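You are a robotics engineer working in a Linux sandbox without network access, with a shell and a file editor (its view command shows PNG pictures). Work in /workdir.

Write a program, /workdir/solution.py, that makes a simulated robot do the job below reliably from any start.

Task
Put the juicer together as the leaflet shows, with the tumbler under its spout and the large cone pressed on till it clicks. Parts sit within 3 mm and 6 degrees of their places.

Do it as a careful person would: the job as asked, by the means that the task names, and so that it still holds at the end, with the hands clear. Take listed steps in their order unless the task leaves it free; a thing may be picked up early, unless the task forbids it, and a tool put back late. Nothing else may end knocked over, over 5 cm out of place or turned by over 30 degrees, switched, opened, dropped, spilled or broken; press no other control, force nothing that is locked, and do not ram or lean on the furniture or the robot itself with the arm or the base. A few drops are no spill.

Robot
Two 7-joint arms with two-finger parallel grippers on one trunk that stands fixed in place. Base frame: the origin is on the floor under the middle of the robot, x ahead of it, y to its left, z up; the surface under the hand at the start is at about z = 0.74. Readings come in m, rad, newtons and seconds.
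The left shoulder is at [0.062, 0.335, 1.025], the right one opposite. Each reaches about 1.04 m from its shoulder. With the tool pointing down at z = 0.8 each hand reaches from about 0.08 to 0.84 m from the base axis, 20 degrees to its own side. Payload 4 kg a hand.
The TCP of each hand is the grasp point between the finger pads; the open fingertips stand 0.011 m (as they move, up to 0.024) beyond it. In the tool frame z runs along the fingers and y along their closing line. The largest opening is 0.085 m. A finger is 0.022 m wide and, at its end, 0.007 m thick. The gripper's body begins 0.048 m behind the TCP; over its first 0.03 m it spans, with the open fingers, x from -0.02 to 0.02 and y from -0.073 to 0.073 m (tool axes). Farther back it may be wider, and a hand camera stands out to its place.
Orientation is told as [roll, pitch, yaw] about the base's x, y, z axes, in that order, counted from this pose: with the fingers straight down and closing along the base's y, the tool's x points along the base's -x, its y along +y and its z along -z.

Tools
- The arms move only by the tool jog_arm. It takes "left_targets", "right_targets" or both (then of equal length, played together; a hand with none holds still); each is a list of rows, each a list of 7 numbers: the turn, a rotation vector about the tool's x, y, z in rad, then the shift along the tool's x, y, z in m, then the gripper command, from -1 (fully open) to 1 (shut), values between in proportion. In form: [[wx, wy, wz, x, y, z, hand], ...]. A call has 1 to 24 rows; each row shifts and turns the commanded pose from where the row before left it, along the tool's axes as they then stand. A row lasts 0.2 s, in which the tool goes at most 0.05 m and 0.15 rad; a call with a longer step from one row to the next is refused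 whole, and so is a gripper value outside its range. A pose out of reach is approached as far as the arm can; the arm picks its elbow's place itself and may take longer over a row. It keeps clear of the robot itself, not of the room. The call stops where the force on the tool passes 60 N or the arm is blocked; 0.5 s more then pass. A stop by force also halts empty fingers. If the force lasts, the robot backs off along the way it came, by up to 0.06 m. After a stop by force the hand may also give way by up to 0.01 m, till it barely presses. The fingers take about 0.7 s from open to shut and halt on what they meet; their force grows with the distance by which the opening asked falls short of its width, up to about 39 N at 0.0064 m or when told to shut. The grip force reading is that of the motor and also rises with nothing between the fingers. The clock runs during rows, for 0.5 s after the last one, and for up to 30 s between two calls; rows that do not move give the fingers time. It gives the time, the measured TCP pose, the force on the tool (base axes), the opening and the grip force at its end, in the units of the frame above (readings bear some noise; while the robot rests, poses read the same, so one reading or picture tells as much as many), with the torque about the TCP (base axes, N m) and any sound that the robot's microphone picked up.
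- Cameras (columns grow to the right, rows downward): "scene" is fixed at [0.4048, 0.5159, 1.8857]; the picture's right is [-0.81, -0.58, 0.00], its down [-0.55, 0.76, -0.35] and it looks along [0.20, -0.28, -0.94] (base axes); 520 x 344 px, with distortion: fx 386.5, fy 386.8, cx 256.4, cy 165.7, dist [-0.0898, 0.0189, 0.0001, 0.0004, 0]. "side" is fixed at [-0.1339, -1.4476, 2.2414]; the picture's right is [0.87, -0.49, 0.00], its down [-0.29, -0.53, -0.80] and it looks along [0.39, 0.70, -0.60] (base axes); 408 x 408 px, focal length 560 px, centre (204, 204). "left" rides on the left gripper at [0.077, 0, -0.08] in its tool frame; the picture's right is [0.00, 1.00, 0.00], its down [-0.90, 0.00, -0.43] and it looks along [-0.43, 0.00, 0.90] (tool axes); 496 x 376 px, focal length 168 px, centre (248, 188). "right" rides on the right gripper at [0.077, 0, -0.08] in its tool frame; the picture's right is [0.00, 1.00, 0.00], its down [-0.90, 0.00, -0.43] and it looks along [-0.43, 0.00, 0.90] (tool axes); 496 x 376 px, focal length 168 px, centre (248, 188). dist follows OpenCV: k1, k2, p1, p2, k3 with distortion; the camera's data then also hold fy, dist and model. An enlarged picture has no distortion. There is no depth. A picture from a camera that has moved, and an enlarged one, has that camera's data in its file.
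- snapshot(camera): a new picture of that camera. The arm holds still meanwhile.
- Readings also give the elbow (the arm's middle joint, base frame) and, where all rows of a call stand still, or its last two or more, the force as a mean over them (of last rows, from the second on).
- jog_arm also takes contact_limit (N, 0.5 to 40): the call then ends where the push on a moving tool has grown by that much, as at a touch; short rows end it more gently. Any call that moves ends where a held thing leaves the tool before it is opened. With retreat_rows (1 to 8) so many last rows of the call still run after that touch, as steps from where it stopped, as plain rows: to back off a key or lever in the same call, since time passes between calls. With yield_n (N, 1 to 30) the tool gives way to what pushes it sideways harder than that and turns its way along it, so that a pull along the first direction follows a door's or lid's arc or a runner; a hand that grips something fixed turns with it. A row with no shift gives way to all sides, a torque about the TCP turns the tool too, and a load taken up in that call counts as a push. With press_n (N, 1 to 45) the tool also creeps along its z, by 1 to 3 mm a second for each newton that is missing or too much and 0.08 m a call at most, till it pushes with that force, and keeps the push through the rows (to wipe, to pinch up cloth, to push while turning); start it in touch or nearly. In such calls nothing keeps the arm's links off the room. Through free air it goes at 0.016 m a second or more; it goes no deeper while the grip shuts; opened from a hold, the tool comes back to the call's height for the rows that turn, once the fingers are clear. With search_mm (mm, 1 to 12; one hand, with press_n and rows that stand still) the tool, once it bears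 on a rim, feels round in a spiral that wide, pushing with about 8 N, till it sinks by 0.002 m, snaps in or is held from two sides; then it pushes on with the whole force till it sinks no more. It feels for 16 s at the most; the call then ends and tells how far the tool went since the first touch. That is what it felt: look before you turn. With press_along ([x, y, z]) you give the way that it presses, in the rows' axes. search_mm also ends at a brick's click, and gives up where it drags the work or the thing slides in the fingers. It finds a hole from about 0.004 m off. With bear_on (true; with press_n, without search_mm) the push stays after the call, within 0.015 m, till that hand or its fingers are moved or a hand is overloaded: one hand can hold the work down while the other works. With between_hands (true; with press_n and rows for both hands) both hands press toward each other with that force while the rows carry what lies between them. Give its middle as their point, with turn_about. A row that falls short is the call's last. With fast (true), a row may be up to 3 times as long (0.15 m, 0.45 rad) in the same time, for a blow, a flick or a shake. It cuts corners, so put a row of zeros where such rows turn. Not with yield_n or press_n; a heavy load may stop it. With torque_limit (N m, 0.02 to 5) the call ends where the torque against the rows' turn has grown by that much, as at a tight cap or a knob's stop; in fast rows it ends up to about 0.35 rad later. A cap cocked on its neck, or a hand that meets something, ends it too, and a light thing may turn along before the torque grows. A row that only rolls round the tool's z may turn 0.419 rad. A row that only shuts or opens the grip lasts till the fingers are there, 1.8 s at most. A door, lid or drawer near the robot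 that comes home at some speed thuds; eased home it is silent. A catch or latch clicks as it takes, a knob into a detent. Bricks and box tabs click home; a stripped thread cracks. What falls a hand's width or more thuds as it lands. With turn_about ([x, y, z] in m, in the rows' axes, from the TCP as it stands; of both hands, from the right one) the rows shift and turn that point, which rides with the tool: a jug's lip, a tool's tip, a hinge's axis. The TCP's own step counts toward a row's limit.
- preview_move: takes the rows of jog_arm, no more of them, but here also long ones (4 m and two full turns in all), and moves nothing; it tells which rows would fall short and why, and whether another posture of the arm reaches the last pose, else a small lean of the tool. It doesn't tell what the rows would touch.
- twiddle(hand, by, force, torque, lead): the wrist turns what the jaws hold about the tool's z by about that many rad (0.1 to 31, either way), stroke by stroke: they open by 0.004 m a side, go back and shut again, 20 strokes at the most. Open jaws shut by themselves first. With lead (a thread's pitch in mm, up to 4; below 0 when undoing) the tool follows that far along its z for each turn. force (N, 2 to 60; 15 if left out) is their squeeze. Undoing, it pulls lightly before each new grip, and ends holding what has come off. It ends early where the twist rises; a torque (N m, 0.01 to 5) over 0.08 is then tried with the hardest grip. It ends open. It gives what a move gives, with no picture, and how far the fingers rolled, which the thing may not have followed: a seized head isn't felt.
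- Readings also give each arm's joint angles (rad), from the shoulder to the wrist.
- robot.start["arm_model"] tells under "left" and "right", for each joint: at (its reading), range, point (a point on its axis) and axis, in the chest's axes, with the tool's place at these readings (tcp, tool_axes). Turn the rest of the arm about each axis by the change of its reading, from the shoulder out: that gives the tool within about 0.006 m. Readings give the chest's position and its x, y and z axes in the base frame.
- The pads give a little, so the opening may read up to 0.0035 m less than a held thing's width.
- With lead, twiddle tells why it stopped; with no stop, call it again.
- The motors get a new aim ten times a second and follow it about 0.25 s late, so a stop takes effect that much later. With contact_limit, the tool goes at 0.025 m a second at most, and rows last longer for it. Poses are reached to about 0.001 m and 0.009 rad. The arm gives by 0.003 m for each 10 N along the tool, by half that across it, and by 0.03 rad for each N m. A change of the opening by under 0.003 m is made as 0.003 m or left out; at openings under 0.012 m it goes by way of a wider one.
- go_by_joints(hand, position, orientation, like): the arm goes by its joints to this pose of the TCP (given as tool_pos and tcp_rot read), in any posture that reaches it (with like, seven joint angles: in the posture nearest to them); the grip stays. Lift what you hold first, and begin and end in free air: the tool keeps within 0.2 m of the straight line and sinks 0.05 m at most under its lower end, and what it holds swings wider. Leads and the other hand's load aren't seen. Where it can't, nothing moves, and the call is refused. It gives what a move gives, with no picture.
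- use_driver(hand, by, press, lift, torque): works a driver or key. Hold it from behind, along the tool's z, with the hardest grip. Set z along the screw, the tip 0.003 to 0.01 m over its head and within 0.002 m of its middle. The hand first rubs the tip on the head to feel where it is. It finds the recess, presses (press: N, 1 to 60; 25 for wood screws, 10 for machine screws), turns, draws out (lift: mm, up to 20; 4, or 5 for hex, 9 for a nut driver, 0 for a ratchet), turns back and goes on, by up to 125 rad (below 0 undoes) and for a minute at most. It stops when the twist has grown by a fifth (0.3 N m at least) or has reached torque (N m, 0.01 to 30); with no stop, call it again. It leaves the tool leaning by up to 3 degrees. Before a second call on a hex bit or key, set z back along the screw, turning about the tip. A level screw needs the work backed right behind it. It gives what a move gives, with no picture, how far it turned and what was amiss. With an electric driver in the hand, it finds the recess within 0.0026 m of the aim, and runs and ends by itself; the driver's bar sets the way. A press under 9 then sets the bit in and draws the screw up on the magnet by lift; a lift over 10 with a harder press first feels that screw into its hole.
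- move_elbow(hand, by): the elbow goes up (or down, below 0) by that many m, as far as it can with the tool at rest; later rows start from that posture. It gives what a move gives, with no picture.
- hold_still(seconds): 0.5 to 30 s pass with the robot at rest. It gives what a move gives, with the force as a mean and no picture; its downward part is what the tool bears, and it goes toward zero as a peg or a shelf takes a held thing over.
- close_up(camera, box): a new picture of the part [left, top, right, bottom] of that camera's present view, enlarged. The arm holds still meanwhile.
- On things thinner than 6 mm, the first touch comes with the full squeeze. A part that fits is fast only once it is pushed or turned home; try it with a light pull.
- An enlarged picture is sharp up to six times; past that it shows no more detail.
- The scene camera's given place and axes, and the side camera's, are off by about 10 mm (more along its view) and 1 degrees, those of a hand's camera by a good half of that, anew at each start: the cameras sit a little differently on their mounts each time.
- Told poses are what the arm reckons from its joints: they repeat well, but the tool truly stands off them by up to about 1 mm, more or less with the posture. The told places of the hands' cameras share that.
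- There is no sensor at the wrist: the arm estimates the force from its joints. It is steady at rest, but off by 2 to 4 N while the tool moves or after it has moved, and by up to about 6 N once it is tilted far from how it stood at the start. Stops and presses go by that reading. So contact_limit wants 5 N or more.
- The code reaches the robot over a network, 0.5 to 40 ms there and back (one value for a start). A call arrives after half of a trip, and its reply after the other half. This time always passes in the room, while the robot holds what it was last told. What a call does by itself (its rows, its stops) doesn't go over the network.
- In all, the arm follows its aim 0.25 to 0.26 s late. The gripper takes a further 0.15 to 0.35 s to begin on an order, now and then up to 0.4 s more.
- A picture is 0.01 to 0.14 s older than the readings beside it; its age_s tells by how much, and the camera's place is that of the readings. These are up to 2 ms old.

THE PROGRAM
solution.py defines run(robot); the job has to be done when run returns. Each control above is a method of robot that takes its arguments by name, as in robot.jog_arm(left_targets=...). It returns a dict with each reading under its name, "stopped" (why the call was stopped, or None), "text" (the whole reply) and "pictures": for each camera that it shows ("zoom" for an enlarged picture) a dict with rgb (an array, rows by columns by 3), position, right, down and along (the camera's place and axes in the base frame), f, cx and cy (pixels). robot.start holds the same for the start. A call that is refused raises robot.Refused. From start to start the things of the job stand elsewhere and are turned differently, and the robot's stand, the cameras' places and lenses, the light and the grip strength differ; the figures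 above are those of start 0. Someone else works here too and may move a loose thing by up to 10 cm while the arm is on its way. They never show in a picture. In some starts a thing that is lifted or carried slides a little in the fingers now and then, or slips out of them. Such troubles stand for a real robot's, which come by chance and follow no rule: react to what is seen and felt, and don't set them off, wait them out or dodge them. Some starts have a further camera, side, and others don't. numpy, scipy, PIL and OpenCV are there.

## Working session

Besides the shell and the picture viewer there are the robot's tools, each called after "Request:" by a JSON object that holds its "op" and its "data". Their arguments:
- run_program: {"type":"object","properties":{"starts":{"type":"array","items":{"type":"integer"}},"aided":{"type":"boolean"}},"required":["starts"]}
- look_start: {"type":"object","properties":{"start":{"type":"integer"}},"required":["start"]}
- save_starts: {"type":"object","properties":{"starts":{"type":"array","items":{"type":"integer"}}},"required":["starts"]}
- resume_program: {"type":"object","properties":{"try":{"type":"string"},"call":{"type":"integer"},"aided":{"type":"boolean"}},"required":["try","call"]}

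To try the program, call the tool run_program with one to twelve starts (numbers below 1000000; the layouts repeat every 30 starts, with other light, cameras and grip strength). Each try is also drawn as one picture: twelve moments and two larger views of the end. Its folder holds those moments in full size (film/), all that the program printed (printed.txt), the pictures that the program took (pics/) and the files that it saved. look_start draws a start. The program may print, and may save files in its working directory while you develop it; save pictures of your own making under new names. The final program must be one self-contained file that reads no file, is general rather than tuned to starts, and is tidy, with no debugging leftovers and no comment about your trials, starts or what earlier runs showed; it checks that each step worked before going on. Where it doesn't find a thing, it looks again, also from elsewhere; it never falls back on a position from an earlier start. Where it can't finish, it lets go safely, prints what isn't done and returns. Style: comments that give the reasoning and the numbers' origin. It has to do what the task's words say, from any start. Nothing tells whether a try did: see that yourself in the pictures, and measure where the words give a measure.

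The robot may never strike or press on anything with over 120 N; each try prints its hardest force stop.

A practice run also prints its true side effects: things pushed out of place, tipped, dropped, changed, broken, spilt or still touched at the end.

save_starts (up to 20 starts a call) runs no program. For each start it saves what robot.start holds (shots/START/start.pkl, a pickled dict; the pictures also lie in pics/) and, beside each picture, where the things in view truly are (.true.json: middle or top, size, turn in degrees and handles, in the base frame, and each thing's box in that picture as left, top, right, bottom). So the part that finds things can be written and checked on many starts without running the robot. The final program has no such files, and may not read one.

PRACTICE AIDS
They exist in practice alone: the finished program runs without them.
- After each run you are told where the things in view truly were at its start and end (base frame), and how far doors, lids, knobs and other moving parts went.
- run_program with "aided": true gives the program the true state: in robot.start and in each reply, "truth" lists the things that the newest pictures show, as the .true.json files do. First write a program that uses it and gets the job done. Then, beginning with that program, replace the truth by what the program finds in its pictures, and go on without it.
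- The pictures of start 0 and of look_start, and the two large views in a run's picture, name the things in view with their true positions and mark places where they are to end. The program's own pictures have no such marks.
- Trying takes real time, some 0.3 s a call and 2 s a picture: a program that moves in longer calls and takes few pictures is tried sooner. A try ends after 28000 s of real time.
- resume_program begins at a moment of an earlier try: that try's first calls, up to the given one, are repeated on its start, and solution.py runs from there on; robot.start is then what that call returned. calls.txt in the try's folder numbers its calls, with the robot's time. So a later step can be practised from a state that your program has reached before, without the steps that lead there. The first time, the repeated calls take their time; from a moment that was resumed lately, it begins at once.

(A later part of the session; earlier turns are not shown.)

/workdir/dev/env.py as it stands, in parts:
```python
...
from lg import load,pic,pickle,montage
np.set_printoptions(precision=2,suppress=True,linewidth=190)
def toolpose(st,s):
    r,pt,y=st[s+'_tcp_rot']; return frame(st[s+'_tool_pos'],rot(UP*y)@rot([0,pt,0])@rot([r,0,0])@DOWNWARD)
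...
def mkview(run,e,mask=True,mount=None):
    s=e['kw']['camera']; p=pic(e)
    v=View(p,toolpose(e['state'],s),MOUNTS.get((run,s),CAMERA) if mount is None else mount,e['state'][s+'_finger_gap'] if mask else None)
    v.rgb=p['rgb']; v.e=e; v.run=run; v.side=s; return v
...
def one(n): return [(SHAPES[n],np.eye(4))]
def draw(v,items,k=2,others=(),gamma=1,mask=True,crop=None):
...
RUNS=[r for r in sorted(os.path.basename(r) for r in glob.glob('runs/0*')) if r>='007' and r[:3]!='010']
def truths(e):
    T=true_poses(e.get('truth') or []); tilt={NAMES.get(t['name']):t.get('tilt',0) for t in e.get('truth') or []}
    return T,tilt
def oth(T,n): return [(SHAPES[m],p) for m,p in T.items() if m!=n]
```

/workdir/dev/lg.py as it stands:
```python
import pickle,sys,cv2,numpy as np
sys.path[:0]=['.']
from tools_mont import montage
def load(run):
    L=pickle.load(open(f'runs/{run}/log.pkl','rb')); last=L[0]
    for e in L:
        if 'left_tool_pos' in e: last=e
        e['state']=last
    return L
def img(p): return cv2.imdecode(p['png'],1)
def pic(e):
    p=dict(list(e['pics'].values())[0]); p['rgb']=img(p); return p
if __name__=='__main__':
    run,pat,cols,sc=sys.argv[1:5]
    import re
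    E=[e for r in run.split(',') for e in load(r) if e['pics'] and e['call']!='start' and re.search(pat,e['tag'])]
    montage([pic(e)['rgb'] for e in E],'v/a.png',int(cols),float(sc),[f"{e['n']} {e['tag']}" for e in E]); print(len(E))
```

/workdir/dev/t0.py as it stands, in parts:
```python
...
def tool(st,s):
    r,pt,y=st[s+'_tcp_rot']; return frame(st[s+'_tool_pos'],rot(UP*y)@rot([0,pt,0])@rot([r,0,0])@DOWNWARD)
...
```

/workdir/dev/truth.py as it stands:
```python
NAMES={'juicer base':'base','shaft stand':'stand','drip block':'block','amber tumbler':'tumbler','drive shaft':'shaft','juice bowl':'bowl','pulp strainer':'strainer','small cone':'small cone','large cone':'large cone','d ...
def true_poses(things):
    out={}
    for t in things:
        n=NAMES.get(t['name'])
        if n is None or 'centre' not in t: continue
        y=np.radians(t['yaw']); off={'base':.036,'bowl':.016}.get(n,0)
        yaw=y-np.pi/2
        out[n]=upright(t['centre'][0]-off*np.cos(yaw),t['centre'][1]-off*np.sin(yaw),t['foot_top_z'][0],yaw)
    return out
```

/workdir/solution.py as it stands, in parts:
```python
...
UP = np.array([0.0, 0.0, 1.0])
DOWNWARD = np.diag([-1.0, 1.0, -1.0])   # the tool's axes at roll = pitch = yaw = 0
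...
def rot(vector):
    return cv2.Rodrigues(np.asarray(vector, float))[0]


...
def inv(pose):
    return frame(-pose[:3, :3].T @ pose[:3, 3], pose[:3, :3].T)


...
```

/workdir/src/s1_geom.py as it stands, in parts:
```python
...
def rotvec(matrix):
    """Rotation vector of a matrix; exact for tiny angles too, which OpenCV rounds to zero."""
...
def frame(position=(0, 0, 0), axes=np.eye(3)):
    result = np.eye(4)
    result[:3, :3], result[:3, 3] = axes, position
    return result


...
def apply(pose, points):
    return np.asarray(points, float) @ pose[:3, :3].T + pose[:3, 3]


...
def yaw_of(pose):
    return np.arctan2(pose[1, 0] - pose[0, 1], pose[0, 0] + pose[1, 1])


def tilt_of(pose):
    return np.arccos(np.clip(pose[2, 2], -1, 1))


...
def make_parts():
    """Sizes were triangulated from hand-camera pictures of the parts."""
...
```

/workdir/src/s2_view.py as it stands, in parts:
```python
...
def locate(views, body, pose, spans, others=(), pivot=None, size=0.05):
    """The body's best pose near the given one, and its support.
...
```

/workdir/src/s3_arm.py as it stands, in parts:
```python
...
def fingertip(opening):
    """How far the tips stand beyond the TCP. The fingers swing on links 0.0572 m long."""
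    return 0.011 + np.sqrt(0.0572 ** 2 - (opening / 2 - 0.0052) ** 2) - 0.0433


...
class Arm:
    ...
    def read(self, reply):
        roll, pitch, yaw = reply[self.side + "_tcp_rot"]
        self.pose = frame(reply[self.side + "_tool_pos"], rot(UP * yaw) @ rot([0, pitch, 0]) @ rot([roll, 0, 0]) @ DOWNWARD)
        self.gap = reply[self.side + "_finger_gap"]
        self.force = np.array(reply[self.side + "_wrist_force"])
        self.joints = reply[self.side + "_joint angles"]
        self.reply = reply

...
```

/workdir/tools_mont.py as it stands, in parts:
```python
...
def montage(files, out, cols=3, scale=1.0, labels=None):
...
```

```bash
cd /workdir; cat > dev/t8.py <<'E'
exec(open('dev/env.py').read())
ims=[];lab=[]; P=make_parts(); show=sys.argv[1]
for n in ['block','tumbler','shaft','bowl','strainer','small cone','large cone','cover']:
  print(n)
  for run in [r for r in RUNS if r[:3] in('007','008')]:
    L=load(run); out=''
    pre=[e for e in L if e['tag']=='pre '+n and e['pics']]; E=[e for e in L if e['tag'] in('held '+n,'hover '+n) and e['pics']]
    if not E: continue
    s=E[0]['kw']['camera']; g=[e for e in L[pre[-1]['n']:E[0]['n']] if 'left_tool_pos' in e][-2]
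    hold=inv(toolpose(g,s))@truths(pre[-1])[0][n]
    for e in E:
        v=mkview(run,e); T,tl=truths(e); t=time.time()
        nom=v.tool@hold; piv=frame(apply(v.tool,[0,0,fingertip(P[n].width)-.008]),rot(UP*yaw_of(v.tool@frame(axes=DOWNWARD))))
        Q,sc=locate([v],one(n),nom,[.004,.001,.004,.03,.08,.06*(P[n].fits==1)],oth(T,n),piv,max(P[n].radius,.04))
        d=inv(piv)@Q@inv(nom)@piv; foot=(Q[:3,3]-nom[:3,3])@piv[:3,:3]
        out+=f" | {sc:.2f} foot {foot*1e3} rot {np.degrees(rotvec(d[:3,:3]))} tilt {np.degrees(tilt_of(Q)):.1f}/{tl.get(n)}"
        if re.search(show,n+run): ims.append(draw(v,[(one(n),Q)],2,oth(T,n),.6)[::2,::2]); lab.append(run+e['tag'])
    print('  ',run[4:],out)
if ims: montage(ims,'v/a.png',4,1,lab)
E
sed -i 's/precision=2,suppress/precision=1,floatmode="fixed",suppress/' dev/env.py; python dev/t8.py 'shaft'
```

```text
block
   start2  | 0.90 foot [-0.3  0.3 -0.4] rot [ 0.0  0.2 -0.0] tilt 0.2/0 | 0.90 foot [-0.7  0.3 -0.0] rot [ 0.1  0.4 -0.0] tilt 0.5/0
   start4  | 0.80 foot [ 1.8  0.7 -0.3] rot [-0.2 -0.6 -0.0] tilt 0.6/0 | 0.90 foot [1.0 0.7 0.3] rot [-0.1  0.1  0.0] tilt 0.3/0
   start5  | 0.90 foot [-1.8 -0.6  3.1] rot [-1.6  0.8 -0.0] tilt 1.8/0 | 0.89 foot [-1.7 -1.0  3.0] rot [-1.6  0.7  0.0] tilt 2.0/0
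   start0  | 0.71 foot [ 0.3  0.0 -3.0] rot [ 0.4 -1.6 -0.0] tilt 1.6/1 | 0.88 foot [-0.5 -0.1 -2.4] rot [ 0.4 -1.0  0.0] tilt 1.4/2
   start10  | 0.90 foot [ 0.4 -0.1  0.0] rot [ 0.6 -0.3 -0.0] tilt 0.6/0 | 0.87 foot [ 0.3 -0.1  0.3] rot [ 0.6  0.0 -0.0] tilt 1.2/1
   start3  | 0.86 foot [-0.3 -0.6 -0.3] rot [-0.9  0.0  0.0] tilt 0.8/0 | 0.78 foot [-0.3 -0.5 -0.2] rot [-0.7 -0.1 -0.0] tilt 0.7/1
   start6  | 0.88 foot [ 0.2  0.6 -0.3] rot [ 0.5 -0.3 -0.0] tilt 0.6/0
   start8  | 0.90 foot [-0.2  0.8 -0.3] rot [0.3 0.1 0.0] tilt 0.4/0 | 0.84 foot [-0.3  0.8 -0.1] rot [ 0.4  0.1 -0.0] tilt 0.5/0
   start9  | 0.83 foot [ 0.1 -0.6 -0.5] rot [ 0.2 -0.2 -0.0] tilt 0.3/0 | 0.78 foot [-0.1 -0.6 -0.2] rot [ 0.2  0.2 -0.0] tilt 0.6/1
tumbler
   start2  | 0.87 foot [ 0.8  0.3 -0.7] rot [ 0.2 -0.0  0.0] tilt 0.2/0 | 0.85 foot [ 1.1  0.1 -1.0] rot [-0.1 -0.1  0.0] tilt 0.3/0
   start4  | 0.89 foot [ 0.8 -0.5 -0.2] rot [-0.0 -0.3  0.0] tilt 0.3/0 | 0.85 foot [ 1.6 -0.8 -0.6] rot [-0.2 -0.6 -0.0] tilt 0.6/0
   start5  | 0.89 foot [-0.6 -0.4  2.9] rot [-0.7  0.5  0.0] tilt 0.9/0 | 0.89 foot [-0.8 -0.4  3.1] rot [-0.7  0.6 -0.0] tilt 0.8/0
   start0  | 0.87 foot [ 1.3  0.4 -0.4] rot [ 0.0 -0.3  0.0] tilt 0.3/0 | 0.81 foot [ 1.5  0.3 -0.5] rot [-0.0 -0.3  0.0] tilt 0.3/0
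   start10  | 0.87 foot [0.3 0.5 0.0] rot [ 0.0 -0.3 -0.0] tilt 0.3/0 | 0.83 foot [ 0.4  0.5 -0.1] rot [ 0.4 -0.5 -0.0] tilt 0.5/0
   start3  | 0.83 foot [-0.6 -0.1 -0.3] rot [-0.1 -0.1  0.0] tilt 0.2/0 | 0.81 foot [-0.3 -0.1 -0.5] rot [-0.1 -0.3 -0.0] tilt 0.3/0
   start8  | 0.86 foot [-0.3 -0.8 -0.5] rot [-0.0 -0.3  0.0] tilt 0.3/0 | 0.86 foot [-0.3 -0.8 -0.4] rot [-0.0 -0.2 -0.0] tilt 0.4/0
   start9  | 0.85 foot [-0.3 -0.3 -0.4] rot [-0.1  0.1 -0.0] tilt 0.1/0 | 0.87 foot [-0.1 -0.3 -0.7] rot [-0.0  0.1 -0.0] tilt 0.7/1
shaft
   start2  | 0.76 foot [ 0.5 -0.8  0.6] rot [-0.1 -0.4 -0.0] tilt 0.5/0 | 0.48 foot [ 0.8 -0.8 -0.7] rot [-0.1 -0.1  0.0] tilt 0.1/0
   start4  | 0.70 foot [-0.4  0.9  1.1] rot [-0.3 -0.5  0.0] tilt 0.6/0 | 0.52 foot [-0.1  1.0 -0.3] rot [-0.2 -0.2  0.0] tilt 0.4/0
   start5  | 0.53 foot [-0.1 -0.4  2.1] rot [ 0.7  0.0 -0.0] tilt 0.7/0 | 0.58 foot [-2.2 -0.6 -2.1] rot [ 0.1  3.6 -0.0] tilt 3.8/0
   start0  | 0.42 foot [-1.3  0.4 -5.2] rot [ 0.1 -3.3  0.0] tilt 3.3/0
   start10  | 0.69 foot [-0.2  0.2  0.5] rot [ 0.0 -0.3 -0.0] tilt 0.3/0 | 0.46 foot [-4.2 -0.2 -3.0] rot [-0.5  5.3 -0.0] tilt 5.4/0
   start3  | 0.48 foot [-4.5 -0.9 -0.3] rot [-0.5  3.8 -0.0] tilt 3.8/0 | 0.66 foot [-0.6 -0.7 -0.3] rot [-0.3 -0.3 -0.0] tilt 0.6/0
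   start8  | 0.62 foot [-0.6 -0.3 -0.1] rot [ 0.0 -0.2 -0.0] tilt 0.2/0 | 0.57 foot [-0.5 -0.3 -0.9] rot [ 0.0  0.0 -0.0] tilt 0.1/0
bowl
   start2  | 0.72 foot [ 0.7 -0.6  0.1] rot [ 0.0 -0.2  0.1] tilt 0.2/0 | 0.67 foot [ 0.8 -0.6  0.1] rot [-0.0 -0.2 -0.1] tilt 0.4/0
   start4  | 0.82 foot [ 0.9  2.1 -0.7] rot [0.0 0.1 0.5] tilt 0.2/0 | 0.76 foot [ 0.8  2.1 -0.7] rot [0.1 0.1 0.6] tilt 0.1/0
   start5  | 0.78 foot [ 0.2 -1.4  2.5] rot [-0.2  0.5  0.8] tilt 0.6/0 | 0.72 foot [ 0.2 -1.4  2.5] rot [-0.3  0.5  0.8] tilt 1.0/0
   start10  | 0.75 foot [-0.3 -0.5 -0.2] rot [ 0.1 -0.1  0.1] tilt 0.2/0 | 0.77 foot [-0.2 -0.5 -0.3] rot [ 0.1 -0.2 -0.0] tilt 0.4/1
   start3  | 0.75 foot [-0.8  0.4  0.0] rot [-0.1 -0.0 -0.2] tilt 0.1/0 | 0.72 foot [-0.6  0.4 -0.0] rot [-0.2  0.1  2.0] tilt 0.2/0
   start8  | 0.76 foot [-0.0  0.2 -0.5] rot [-0.0 -0.1  0.2] tilt 0.1/0 | 0.77 foot [ 0.0  0.1 -0.4] rot [-0.0 -0.2  0.1] tilt 0.2/0
strainer
   start2  | 0.76 foot [-3.2 -0.2 -0.0] rot [-0.2 -0.2 -0.0] tilt 0.3/0 | 0.71 foot [-3.0 -0.4  0.6] rot [-0.6 -0.3 -0.0] tilt 0.6/0
   start4  | 0.78 foot [-2.2 -1.5 -1.0] rot [ 0.1 -0.7 -0.0] tilt 0.7/0 | 0.74 foot [-2.3 -1.7 -1.1] rot [-0.1 -0.6 -0.0] tilt 0.7/0
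   start5  | 0.81 foot [-2.7  0.5  3.9] rot [ 2.4  0.0 -0.0] tilt 2.4/2 | 0.82 foot [-2.7  0.8  4.6] rot [ 2.6  0.1 -0.0] tilt 2.8/3
   start10  | 0.78 foot [-2.0 -1.8  2.1] rot [-2.0  0.6  0.0] tilt 2.1/2 | 0.71 foot [-1.9 -1.8  2.6] rot [-2.0  0.7  0.0] tilt 2.1/3
   start3  | 0.71 foot [-3.4 -0.3  0.5] rot [-0.3  0.0  0.0] tilt 0.3/0
   start8  | 0.71 foot [-1.6  0.5  1.9] rot [ 1.8 -0.4  0.0] tilt 2.0/2 | 0.72 foot [-1.6  0.8  2.8] rot [ 2.2 -0.3  0.0] tilt 2.6/3
small cone
   start2  | 0.65 foot [ 1.1 -0.6 -2.2] rot [0.9 0.5 0.0] tilt 1.0/0 | 0.67 foot [ 1.1 -0.7 -1.0] rot [-0.4  0.1 -0.0] tilt 0.7/0
   start4  | 0.61 foot [ 1.9 -1.8 -3.4] rot [-2.7 -0.1  0.0] tilt 2.7/0 | 0.58 foot [ 1.6 -1.8 -1.9] rot [-1.7 -0.3  0.0] tilt 2.0/0
   start5  | 0.79 foot [ 1.0 -1.4  2.3] rot [-0.1  0.0 -0.0] tilt 0.0/0 | 0.75 foot [ 1.2 -1.5  1.8] rot [-0.3  0.5 -0.0] tilt 0.7/1
   start10  | 0.85 foot [0.2 0.1 0.2] rot [ 0.3 -1.1 -0.0] tilt 1.0/0 | 0.83 foot [ 0.0 -0.1  0.2] rot [ 0.0 -0.9  0.0] tilt 1.2/0
   start8  | 0.72 foot [-0.6 -0.2 -1.6] rot [0.3 0.6 0.0] tilt 0.7/0 | 0.71 foot [-0.5 -0.3 -2.0] rot [0.1 2.0 0.0] tilt 2.2/1
large cone
   start2  | 0.59 foot [ 0.7 -1.4 -2.9] rot [-0.3 -0.2 -0.0] tilt 0.4/0 | 0.57 foot [ 0.8 -1.3  2.6] rot [-0.7  4.7  0.0] tilt 5.0/0
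   start4  | 0.83 foot [ 0.4  1.4 -1.1] rot [-0.1 -0.3  0.0] tilt 0.3/0 | 0.77 foot [ 0.6  1.2 -1.3] rot [-0.3 -0.3 -0.0] tilt 0.5/0
   start5  | 0.56 foot [ 0.2  0.3 -0.0] rot [-1.3 -0.5 -0.0] tilt 1.5/0 | 0.58 foot [0.3 0.5 0.9] rot [-0.3  1.8 -0.0] tilt 2.0/0
   start10  | 0.80 foot [-0.3 -0.1  0.6] rot [ 0.0 -1.1 -0.0] tilt 1.1/0 | 0.74 foot [-0.1 -0.3  0.3] rot [-0.3 -1.1  0.0] tilt 1.0/0
   start8  | 0.58 foot [ 0.9 -0.4 -1.6] rot [-1.1 -5.1  0.0] tilt 5.2/0 | 0.56 foot [ 0.7 -0.5 -2.3] rot [-0.8 -2.8 -0.0] tilt 2.7/0
cover
   start2  | 0.72 foot [ 7.2 -0.5 -0.3] rot [-0.1 -4.6 -0.0] tilt 4.6/0 | 0.63 foot [ 6.7 -0.6 -0.2] rot [-0.1 -4.4 -0.0] tilt 4.7/0
   start4  | 0.76 foot [ 7.2 -0.2 -1.6] rot [-0.3 -5.0  0.0] tilt 5.0/0 | 0.75 foot [ 7.1 -0.1 -1.7] rot [-0.2 -5.0 -0.0] tilt 5.3/0
   start5  | 0.78 foot [ 5.6 -1.3  2.3] rot [-0.3 -3.6 -0.0] tilt 3.6/0 | 0.75 foot [ 5.7 -1.2  2.3] rot [-0.2 -3.7 -0.0] tilt 3.7/0
   start10  | 0.83 foot [-0.7  0.2  0.5] rot [0.1 0.1 0.0] tilt 0.1/0 | 0.79 foot [-0.3 -0.3 -0.1] rot [-0.3 -0.1 -0.0] tilt 0.3/0
   start8  | 0.83 foot [-0.2 -1.1  0.7] rot [-0.1 -0.3 -0.0] tilt 0.4/0 | 0.81 foot [-0.2 -1.1  0.5] rot [-0.2 -0.2  0.0] tilt 0.4/0
```

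View /workdir/v/a.png

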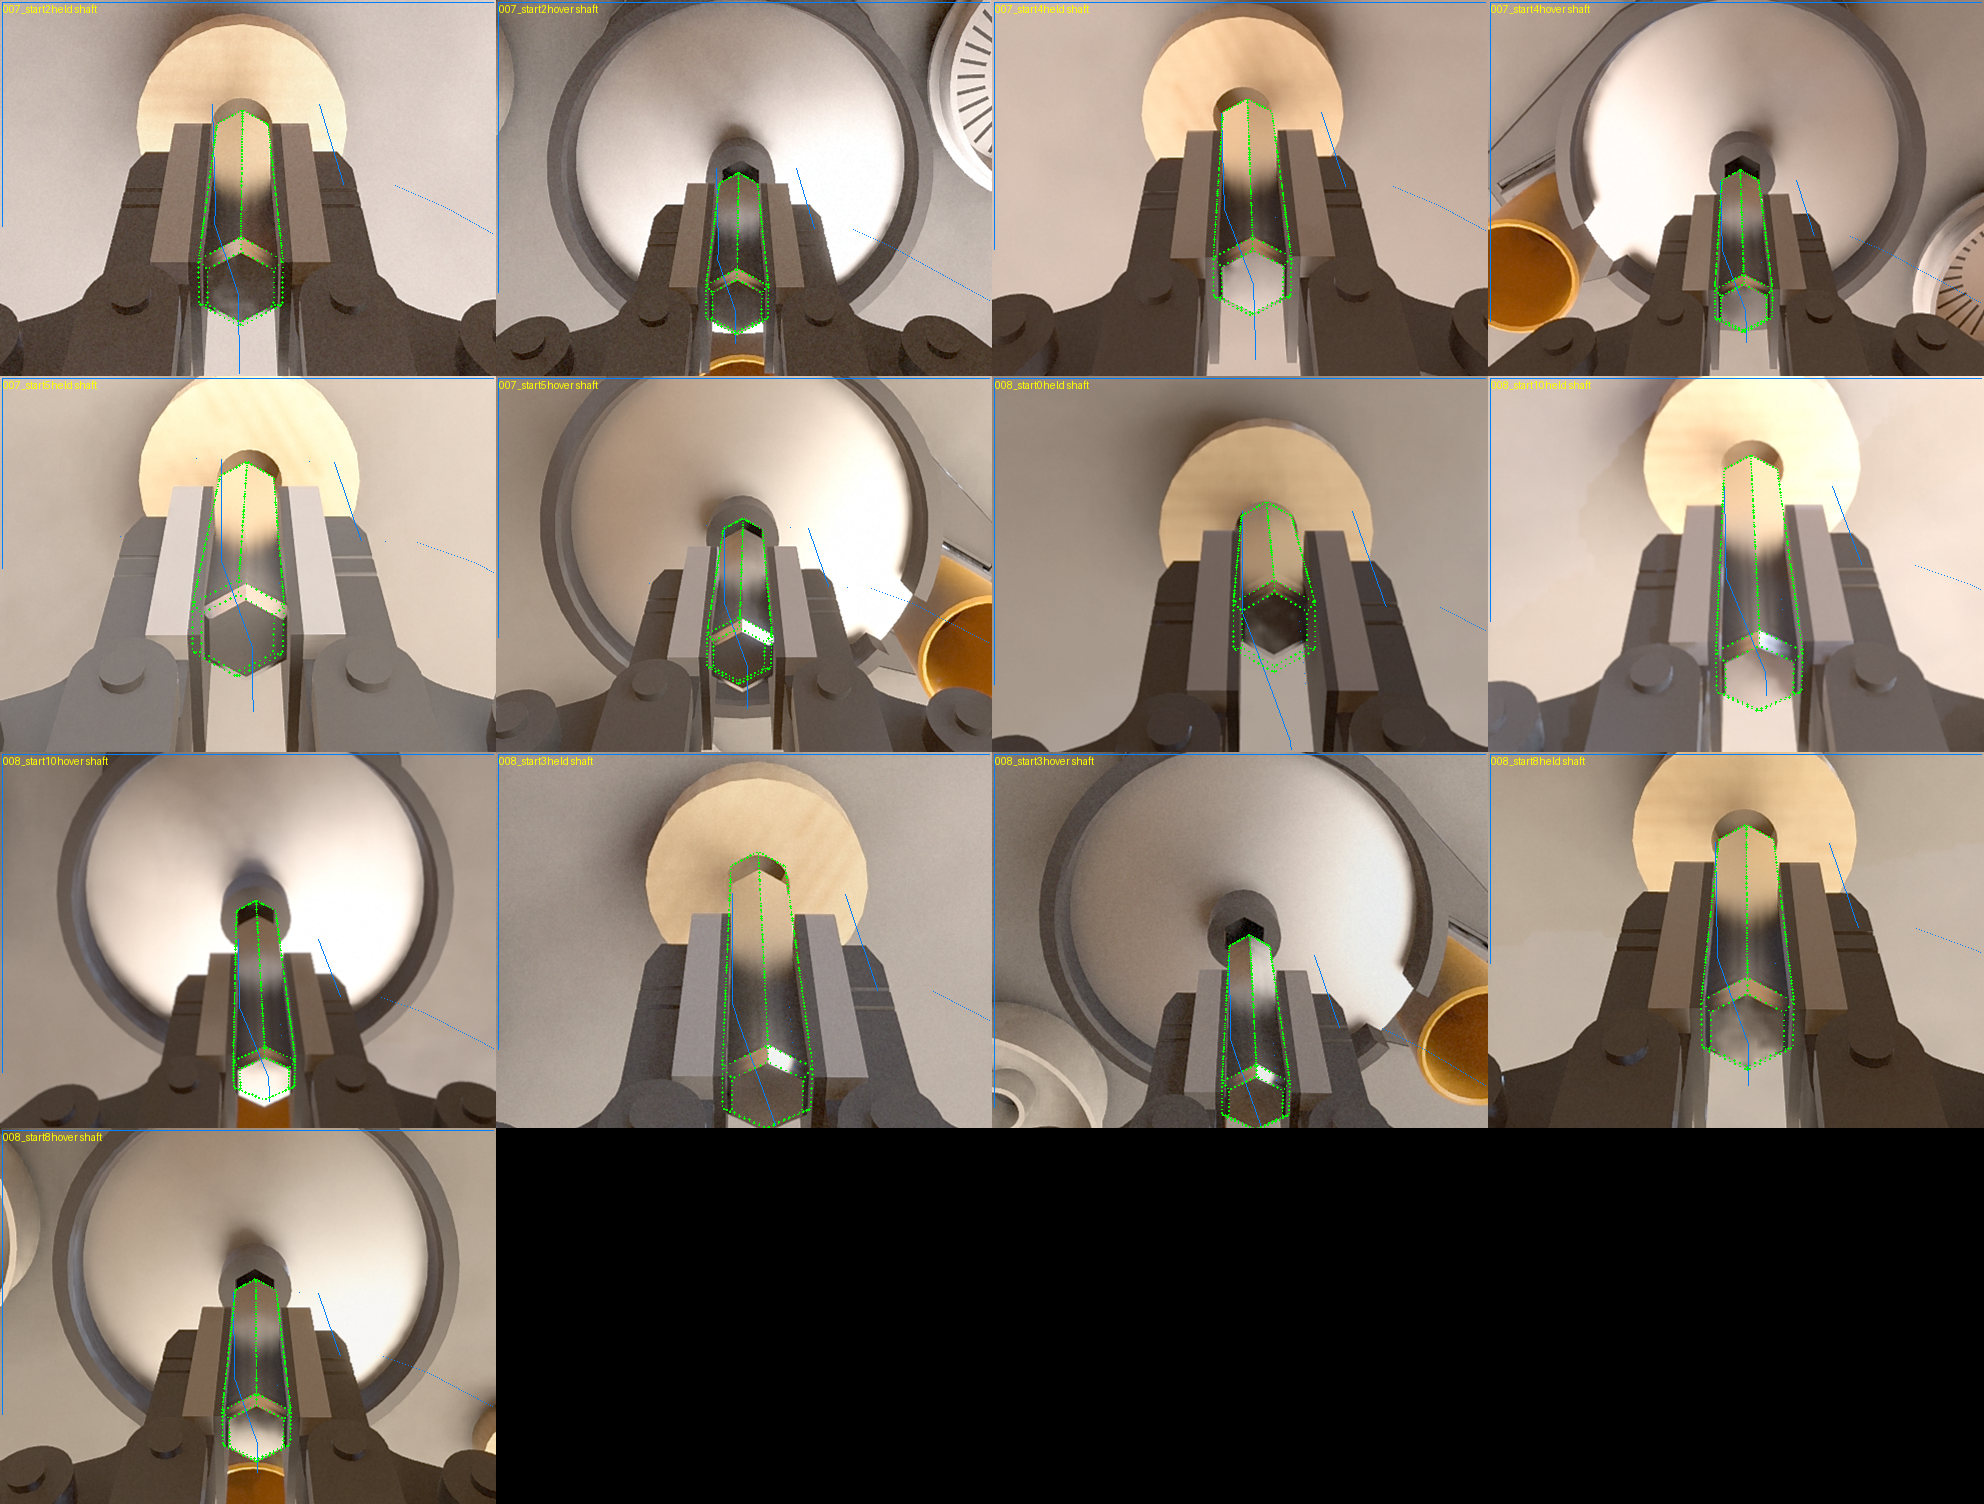

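```bash
cd /workdir && ls -la . src dev && wc -l src/* dev/*.py && cat src/s1_geom.py
```

```text
.:
total 80
drwxr-xr-x  9 agent agent  4096 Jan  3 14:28 .
drwxr-xr-x 22 root  root   4096 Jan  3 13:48 ..
drwxr-xr-x  2 agent agent  4096 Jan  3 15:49 dev
drwxr-xr-x  2 agent agent  4096 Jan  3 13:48 pics
drwxr-xr-x 36 agent agent  4096 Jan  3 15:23 runs
drwxr-xr-x 22 agent agent  4096 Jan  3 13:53 shots
-rw-r--r--  1 agent agent 39335 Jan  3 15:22 solution.py
drwxr-xr-x  2 agent agent  4096 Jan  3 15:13 src
drwxr-xr-x  3 agent agent  4096 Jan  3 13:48 start0
-rw-r--r--  1 agent agent   844 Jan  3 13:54 tools_mont.py
drwxr-xr-x  2 agent agent  4096 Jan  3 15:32 v

dev:
total 188
drwxr-xr-x 2 agent agent 4096 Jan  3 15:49 .
drwxr-xr-x 9 agent agent 4096 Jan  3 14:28 ..
-rw-r--r-- 1 agent agent  278 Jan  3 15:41 K.pkl
-rw-r--r-- 1 agent agent 2572 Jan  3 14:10 c1.py
-rw-r--r-- 1 agent agent 3456 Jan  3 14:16 c2.py
-rw-r--r-- 1 agent agent 1303 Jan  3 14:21 c3.py
-rw-r--r-- 1 agent agent  539 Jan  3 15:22 cal.py
-rw-r--r-- 1 agent agent 2217 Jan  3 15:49 env.py
-rw-r--r-- 1 agent agent  637 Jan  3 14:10 fix.pkl
-rw-r--r-- 1 agent agent  637 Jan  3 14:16 fix2.pkl
-rw-r--r-- 1 agent agent 1546 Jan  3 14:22 g0.py
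-rw-r--r-- 1 agent agent  696 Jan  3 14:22 g1.py
-rw-r--r-- 1 agent agent 1524 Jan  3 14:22 g2.py
-rw-r--r-- 1 agent agent  687 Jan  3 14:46 lg.py
-rw-r--r-- 1 agent agent 8775 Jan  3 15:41 mounts.pkl
-rw-r--r-- 1 agent agent  536 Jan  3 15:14 o1.py
-rw-r--r-- 1 agent agent  586 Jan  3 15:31 o2.py
-rw-r--r-- 1 agent agent  934 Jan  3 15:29 o3.py
-rw-r--r-- 1 agent agent  368 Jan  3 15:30 o4.py
-rwxr-xr-x 1 agent agent  288 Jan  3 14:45 pr.sh
-rw-r--r-- 1 agent agent 4225 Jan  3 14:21 pts.pkl
-rw-r--r-- 1 agent agent  686 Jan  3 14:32 spy.py
-rw-r--r-- 1 agent agent 1494 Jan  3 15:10 t0.py
-rw-r--r-- 1 agent agent 1505 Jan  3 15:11 t1.py
-rw-r--r-- 1 agent agent  313 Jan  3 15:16 t2.py
-rw-r--r-- 1 agent agent  398 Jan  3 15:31 t3.py
-rw-r--r-- 1 agent agent 1417 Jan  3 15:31 t4.py
-rw-r--r-- 1 agent agent 1499 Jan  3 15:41 t5.py
-rw-r--r-- 1 agent agent  746 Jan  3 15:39 t6.py
-rw-r--r-- 1 agent agent 1781 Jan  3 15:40 t7.py
-rw-r--r-- 1 agent agent 1251 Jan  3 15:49 t8.py
-rw-r--r-- 1 agent agent  863 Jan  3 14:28 tplan.py
-rw-r--r-- 1 agent agent  596 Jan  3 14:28 truth.py
-rw-r--r-- 1 agent agent 3662 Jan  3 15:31 tune.py
-rw-r--r-- 1 agent agent 3870 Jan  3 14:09 vis0.py
-rw-r--r-- 1 agent agent  480 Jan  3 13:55 x1.py
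-rw-r--r-- 1 agent agent 1038 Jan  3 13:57 x2.py
-rw-r--r-- 1 agent agent 2224 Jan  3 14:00 x3.py
-rw-r--r-- 1 agent agent 1133 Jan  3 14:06 x4.py
-rw-r--r-- 1 agent agent 2757 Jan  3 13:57 x_lib.py
-rw-r--r-- 1 agent agent 6338 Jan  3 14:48 y1.py
-rw-r--r-- 1 agent agent 1016 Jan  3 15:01 y2.py
-rw-r--r-- 1 agent agent 2777 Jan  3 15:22 y3.py

src:
total 56
drwxr-xr-x 2 agent agent  4096 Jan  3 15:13 .
drwxr-xr-x 9 agent agent  4096 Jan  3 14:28 ..
-rw-r--r-- 1 agent agent  6743 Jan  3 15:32 s1_geom.py
-rw-r--r-- 1 agent agent  7396 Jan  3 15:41 s2_shapes.py
-rw-r--r-- 1 agent agent 12130 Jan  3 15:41 s2_view.py
-rw-r--r-- 1 agent agent  8840 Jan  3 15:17 s3_arm.py
-rw-r--r-- 1 agent agent  4871 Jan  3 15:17 s4_plan.py
  176 src/s1_geom.py
  109 src/s2_shapes.py
  209 src/s2_view.py
  170 src/s3_arm.py
  103 src/s4_plan.py
   49 dev/c1.py
   62 dev/c2.py
   21 dev/c3.py
   11 dev/cal.py
   34 dev/env.py
   30 dev/g0.py
   11 dev/g1.py
   23 dev/g2.py
   17 dev/lg.py
   10 dev/o1.py
   12 dev/o2.py
   19 dev/o3.py
    7 dev/o4.py
   14 dev/spy.py
   21 dev/t0.py
   24 dev/t1.py
    6 dev/t2.py
    3 dev/t3.py
   18 dev/t4.py
   18 dev/t5.py
   15 dev/t6.py
   21 dev/t7.py
   19 dev/t8.py
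   17 dev/tplan.py
   10 dev/truth.py
   47 dev/tune.py
   74 dev/vis0.py
   12 dev/x1.py
   22 dev/x2.py
   35 dev/x3.py
   21 dev/x4.py
   57 dev/x_lib.py
  106 dev/y1.py
   22 dev/y2.py
   46 dev/y3.py
 1701 total
"""Assemble the citrus juicer in the order of its leaflet."""
from dataclasses import dataclass
from functools import cached_property

import cv2
import numpy as np

TABLE = 0.74
WORKTOP = np.array([0.62, 0.08, TABLE])     # middle of the area that the two hands serve
UP = np.array([0.0, 0.0, 1.0])
DOWNWARD = np.diag([-1.0, 1.0, -1.0])   # the tool's axes at roll = pitch = yaw = 0


class Trouble(Exception):
    """A step did not go as planned. The caller may look again and retry."""


# ---------------------------------------------------------------- frames (4 x 4 matrices)

def rot(vector):
    return cv2.Rodrigues(np.asarray(vector, float))[0]


def rotvec(matrix):
    """Rotation vector of a matrix; exact for tiny angles too, which OpenCV rounds to zero."""
    skew = np.array([matrix[2, 1] - matrix[1, 2], matrix[0, 2] - matrix[2, 0], matrix[1, 0] - matrix[0, 1]]) / 2
    sine, cosine = np.linalg.norm(skew), (np.trace(matrix) - 1) / 2
    if cosine < -0.99:
        return cv2.Rodrigues(np.ascontiguousarray(matrix))[0].ravel()
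    return skew * np.arctan2(sine, cosine) / max(sine, 1e-12)


def frame(position=(0, 0, 0), axes=np.eye(3)):
    result = np.eye(4)
    result[:3, :3], result[:3, 3] = axes, position
    return result


def upright(x, y, z=TABLE, yaw=0.0):
    return frame((x, y, z), rot(UP * yaw))


def spin(angle):
    return upright(0, 0, 0, angle)


def shifted(pose, vector):
    return frame(vector) @ pose


def raised(pose, height):
    return shifted(pose, UP * height)


def inv(pose):
    return frame(-pose[:3, :3].T @ pose[:3, 3], pose[:3, :3].T)


def apply(pose, points):
    return np.asarray(points, float) @ pose[:3, :3].T + pose[:3, 3]


def tool_axes(yaw, lean):
    """Fingers leaning about their closing line; a positive lean puts the camera on the upper side."""
    return rot(UP * yaw) @ rot([0, lean, 0]) @ DOWNWARD


def wrap(angle, period=2 * np.pi):
    return (angle + period / 2) % period - period / 2


def yaw_of(pose):
    return np.arctan2(pose[1, 0] - pose[0, 1], pose[0, 0] + pose[1, 1])


def tilt_of(pose):
    return np.arccos(np.clip(pose[2, 2], -1, 1))


def apart(a, b):
    return np.linalg.norm(a[:3, 3] - b[:3, 3])


def angle_between(a, b):
    return np.linalg.norm(rotvec(a[:3, :3].T @ b[:3, :3]))


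def blend(a, b, count, turn=None):
    """Poses from a (left out) to b. Tilt and yaw change separately, the yaw by `turn` if given."""
    yaw_a, yaw_b = yaw_of(a), yaw_of(b)
    turn = wrap(yaw_b - yaw_a) if turn is None else turn
    tilt_a, tilt_b = rotvec(a[:3, :3] @ rot(-UP * yaw_a)), rotvec(b[:3, :3] @ rot(-UP * yaw_b))
    return [frame(a[:3, 3] + s * (b[:3, 3] - a[:3, 3]), rot(tilt_a + s * (tilt_b - tilt_a)) @ rot(UP * (yaw_a + s * turn)))
            for s in np.arange(1, count + 1) / count]


def ring(radius, z, count=24):
    angle = np.arange(count) * 2 * np.pi / count
    return np.column_stack([radius * np.cos(angle), radius * np.sin(angle), np.full(count, z)])


# ---------------------------------------------------------------- the parts

@dataclass
class Part:
    """A part's frame lies on its axis, level with its foot; x points to the base's nose when assembled."""
    name: str
    solids: list            # (x of the centre, inner radius, outer radius, top); the first one is gripped
    seat: tuple = None      # (x, z) of its foot in the base's frame when assembled
    entry: float = 0.0      # height over the seat from which it can first touch what it goes on to
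    width: float = 0.0      # between the pads
    opening: float = 0.0    # of the fingers on the way to it
    tips: float = 0.0       # height of the lowest fingertip corner over the foot
    offset: float = 0.0     # of the grip from the axis, along the closing line
    faces: int = 0          # directions it can be gripped from; 0 if it is round there
    fits: int = 0           # turns in which it fits its seat; 0 if any turn will do
    pose: np.ndarray = None
    placed: bool = False

    @property
    def radius(self):
        return max(outer for x, _, outer, _ in self.solids if x == 0)

    @property
    def height(self):
        return max(top for *_, top in self.solids)

    def underside(self):
        return np.concatenate([ring(outer * k, 0) + [x, 0, 0] for x, _, outer, _ in self.solids for k in (0.5, 1)])


def make_parts():
    """Sizes were triangulated from hand-camera pictures of the parts."""
    parts = [
        Part("base", [(0, 0, 0.071, 0.103), (0, 0.060, 0.066, 0.117), (0, 0, 0.012, 0.120),
                      (0, 0, 0.080, 0.012), (0.105, 0, 0.062, 0.012)]),
        Part("stand", [(0, 0, 0.026, 0.018)]),
        Part("block", [(0, 0, 0.036, 0.016)], (0.110, 0.014), 0.005, 0.054, 0.072, 0.0065, faces=4, fits=2),
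        Part("tumbler", [(0, 0, 0.027, 0.068)], (0.110, 0.030), 0.0, 0.053, 0.072, 0.042),
        Part("shaft", [(0, 0, 0.007, 0.066)], (0, 0.105), 0.015, 0.012, 0.034, 0.030, faces=6, fits=6),
        Part("bowl", [(0, 0, 0.0165, 0.022), (0, 0.056, 0.068, 0.048), (0.085, 0, 0.018, 0.022)],
             (0, 0.105), 0.066, 0.033, 0.048, 0.0085, fits=1),
        Part("strainer", [(0, 0.0605, 0.069, 0.040)], (0, 0.130), 0.041, 0.003, 0.022, 0.027, offset=0.0621),
        Part("small cone", [(0, 0, 0.021, 0.048)], (0, 0.136), 0.035, 0.042, 0.058, 0.002, fits=6),
        Part("large cone", [(0, 0, 0.029, 0.062)], (0, 0.138), 0.046, 0.058, 0.072, 0.0025),
        Part("cover", [(0, 0, 0.012, 0.080), (0, 0, 0.068, 0.056)], (0, 0.156), 0.042, 0.023, 0.044, 0.062),
    ]
    return {part.name: part for part in parts}


def solids_of(parts):
    """Rows of (x, y, inner radius, outer radius, top) in the base frame, each filled down to the table."""
    rows = [(*apply(part.pose, [x, 0, 0])[:2], inner, outer, part.pose[2, 3] + top)
            for part in parts if part.pose is not None for x, inner, outer, top in part.solids]
    return np.array(rows).reshape(-1, 5)


def gaps(points, solids):
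    """Level and upright distance from each point to each solid; both are negative inside."""
    radius = np.hypot(points[:, 0, None] - solids[:, 0], points[:, 1, None] - solids[:, 1])
    inner = np.where(solids[:, 2] > 0, solids[:, 2], -1.0)
    return np.maximum(inner - radius, radius - solids[:, 3]), points[:, 2, None] - solids[:, 4]


def clearance(points, solids):
    if not len(solids):
        return 1.0
    level, above = gaps(points, solids)
    return np.hypot(np.maximum(level, 0), np.maximum(above, 0)).min()


def rise_to_clear(points, solids, margin):
    """How far the points have to go up to pass over the table and all solids near them."""
    level, above = gaps(points, solids)
    return margin - min(points[:, 2].min() - TABLE, above[level < margin].min(initial=1.0))
```

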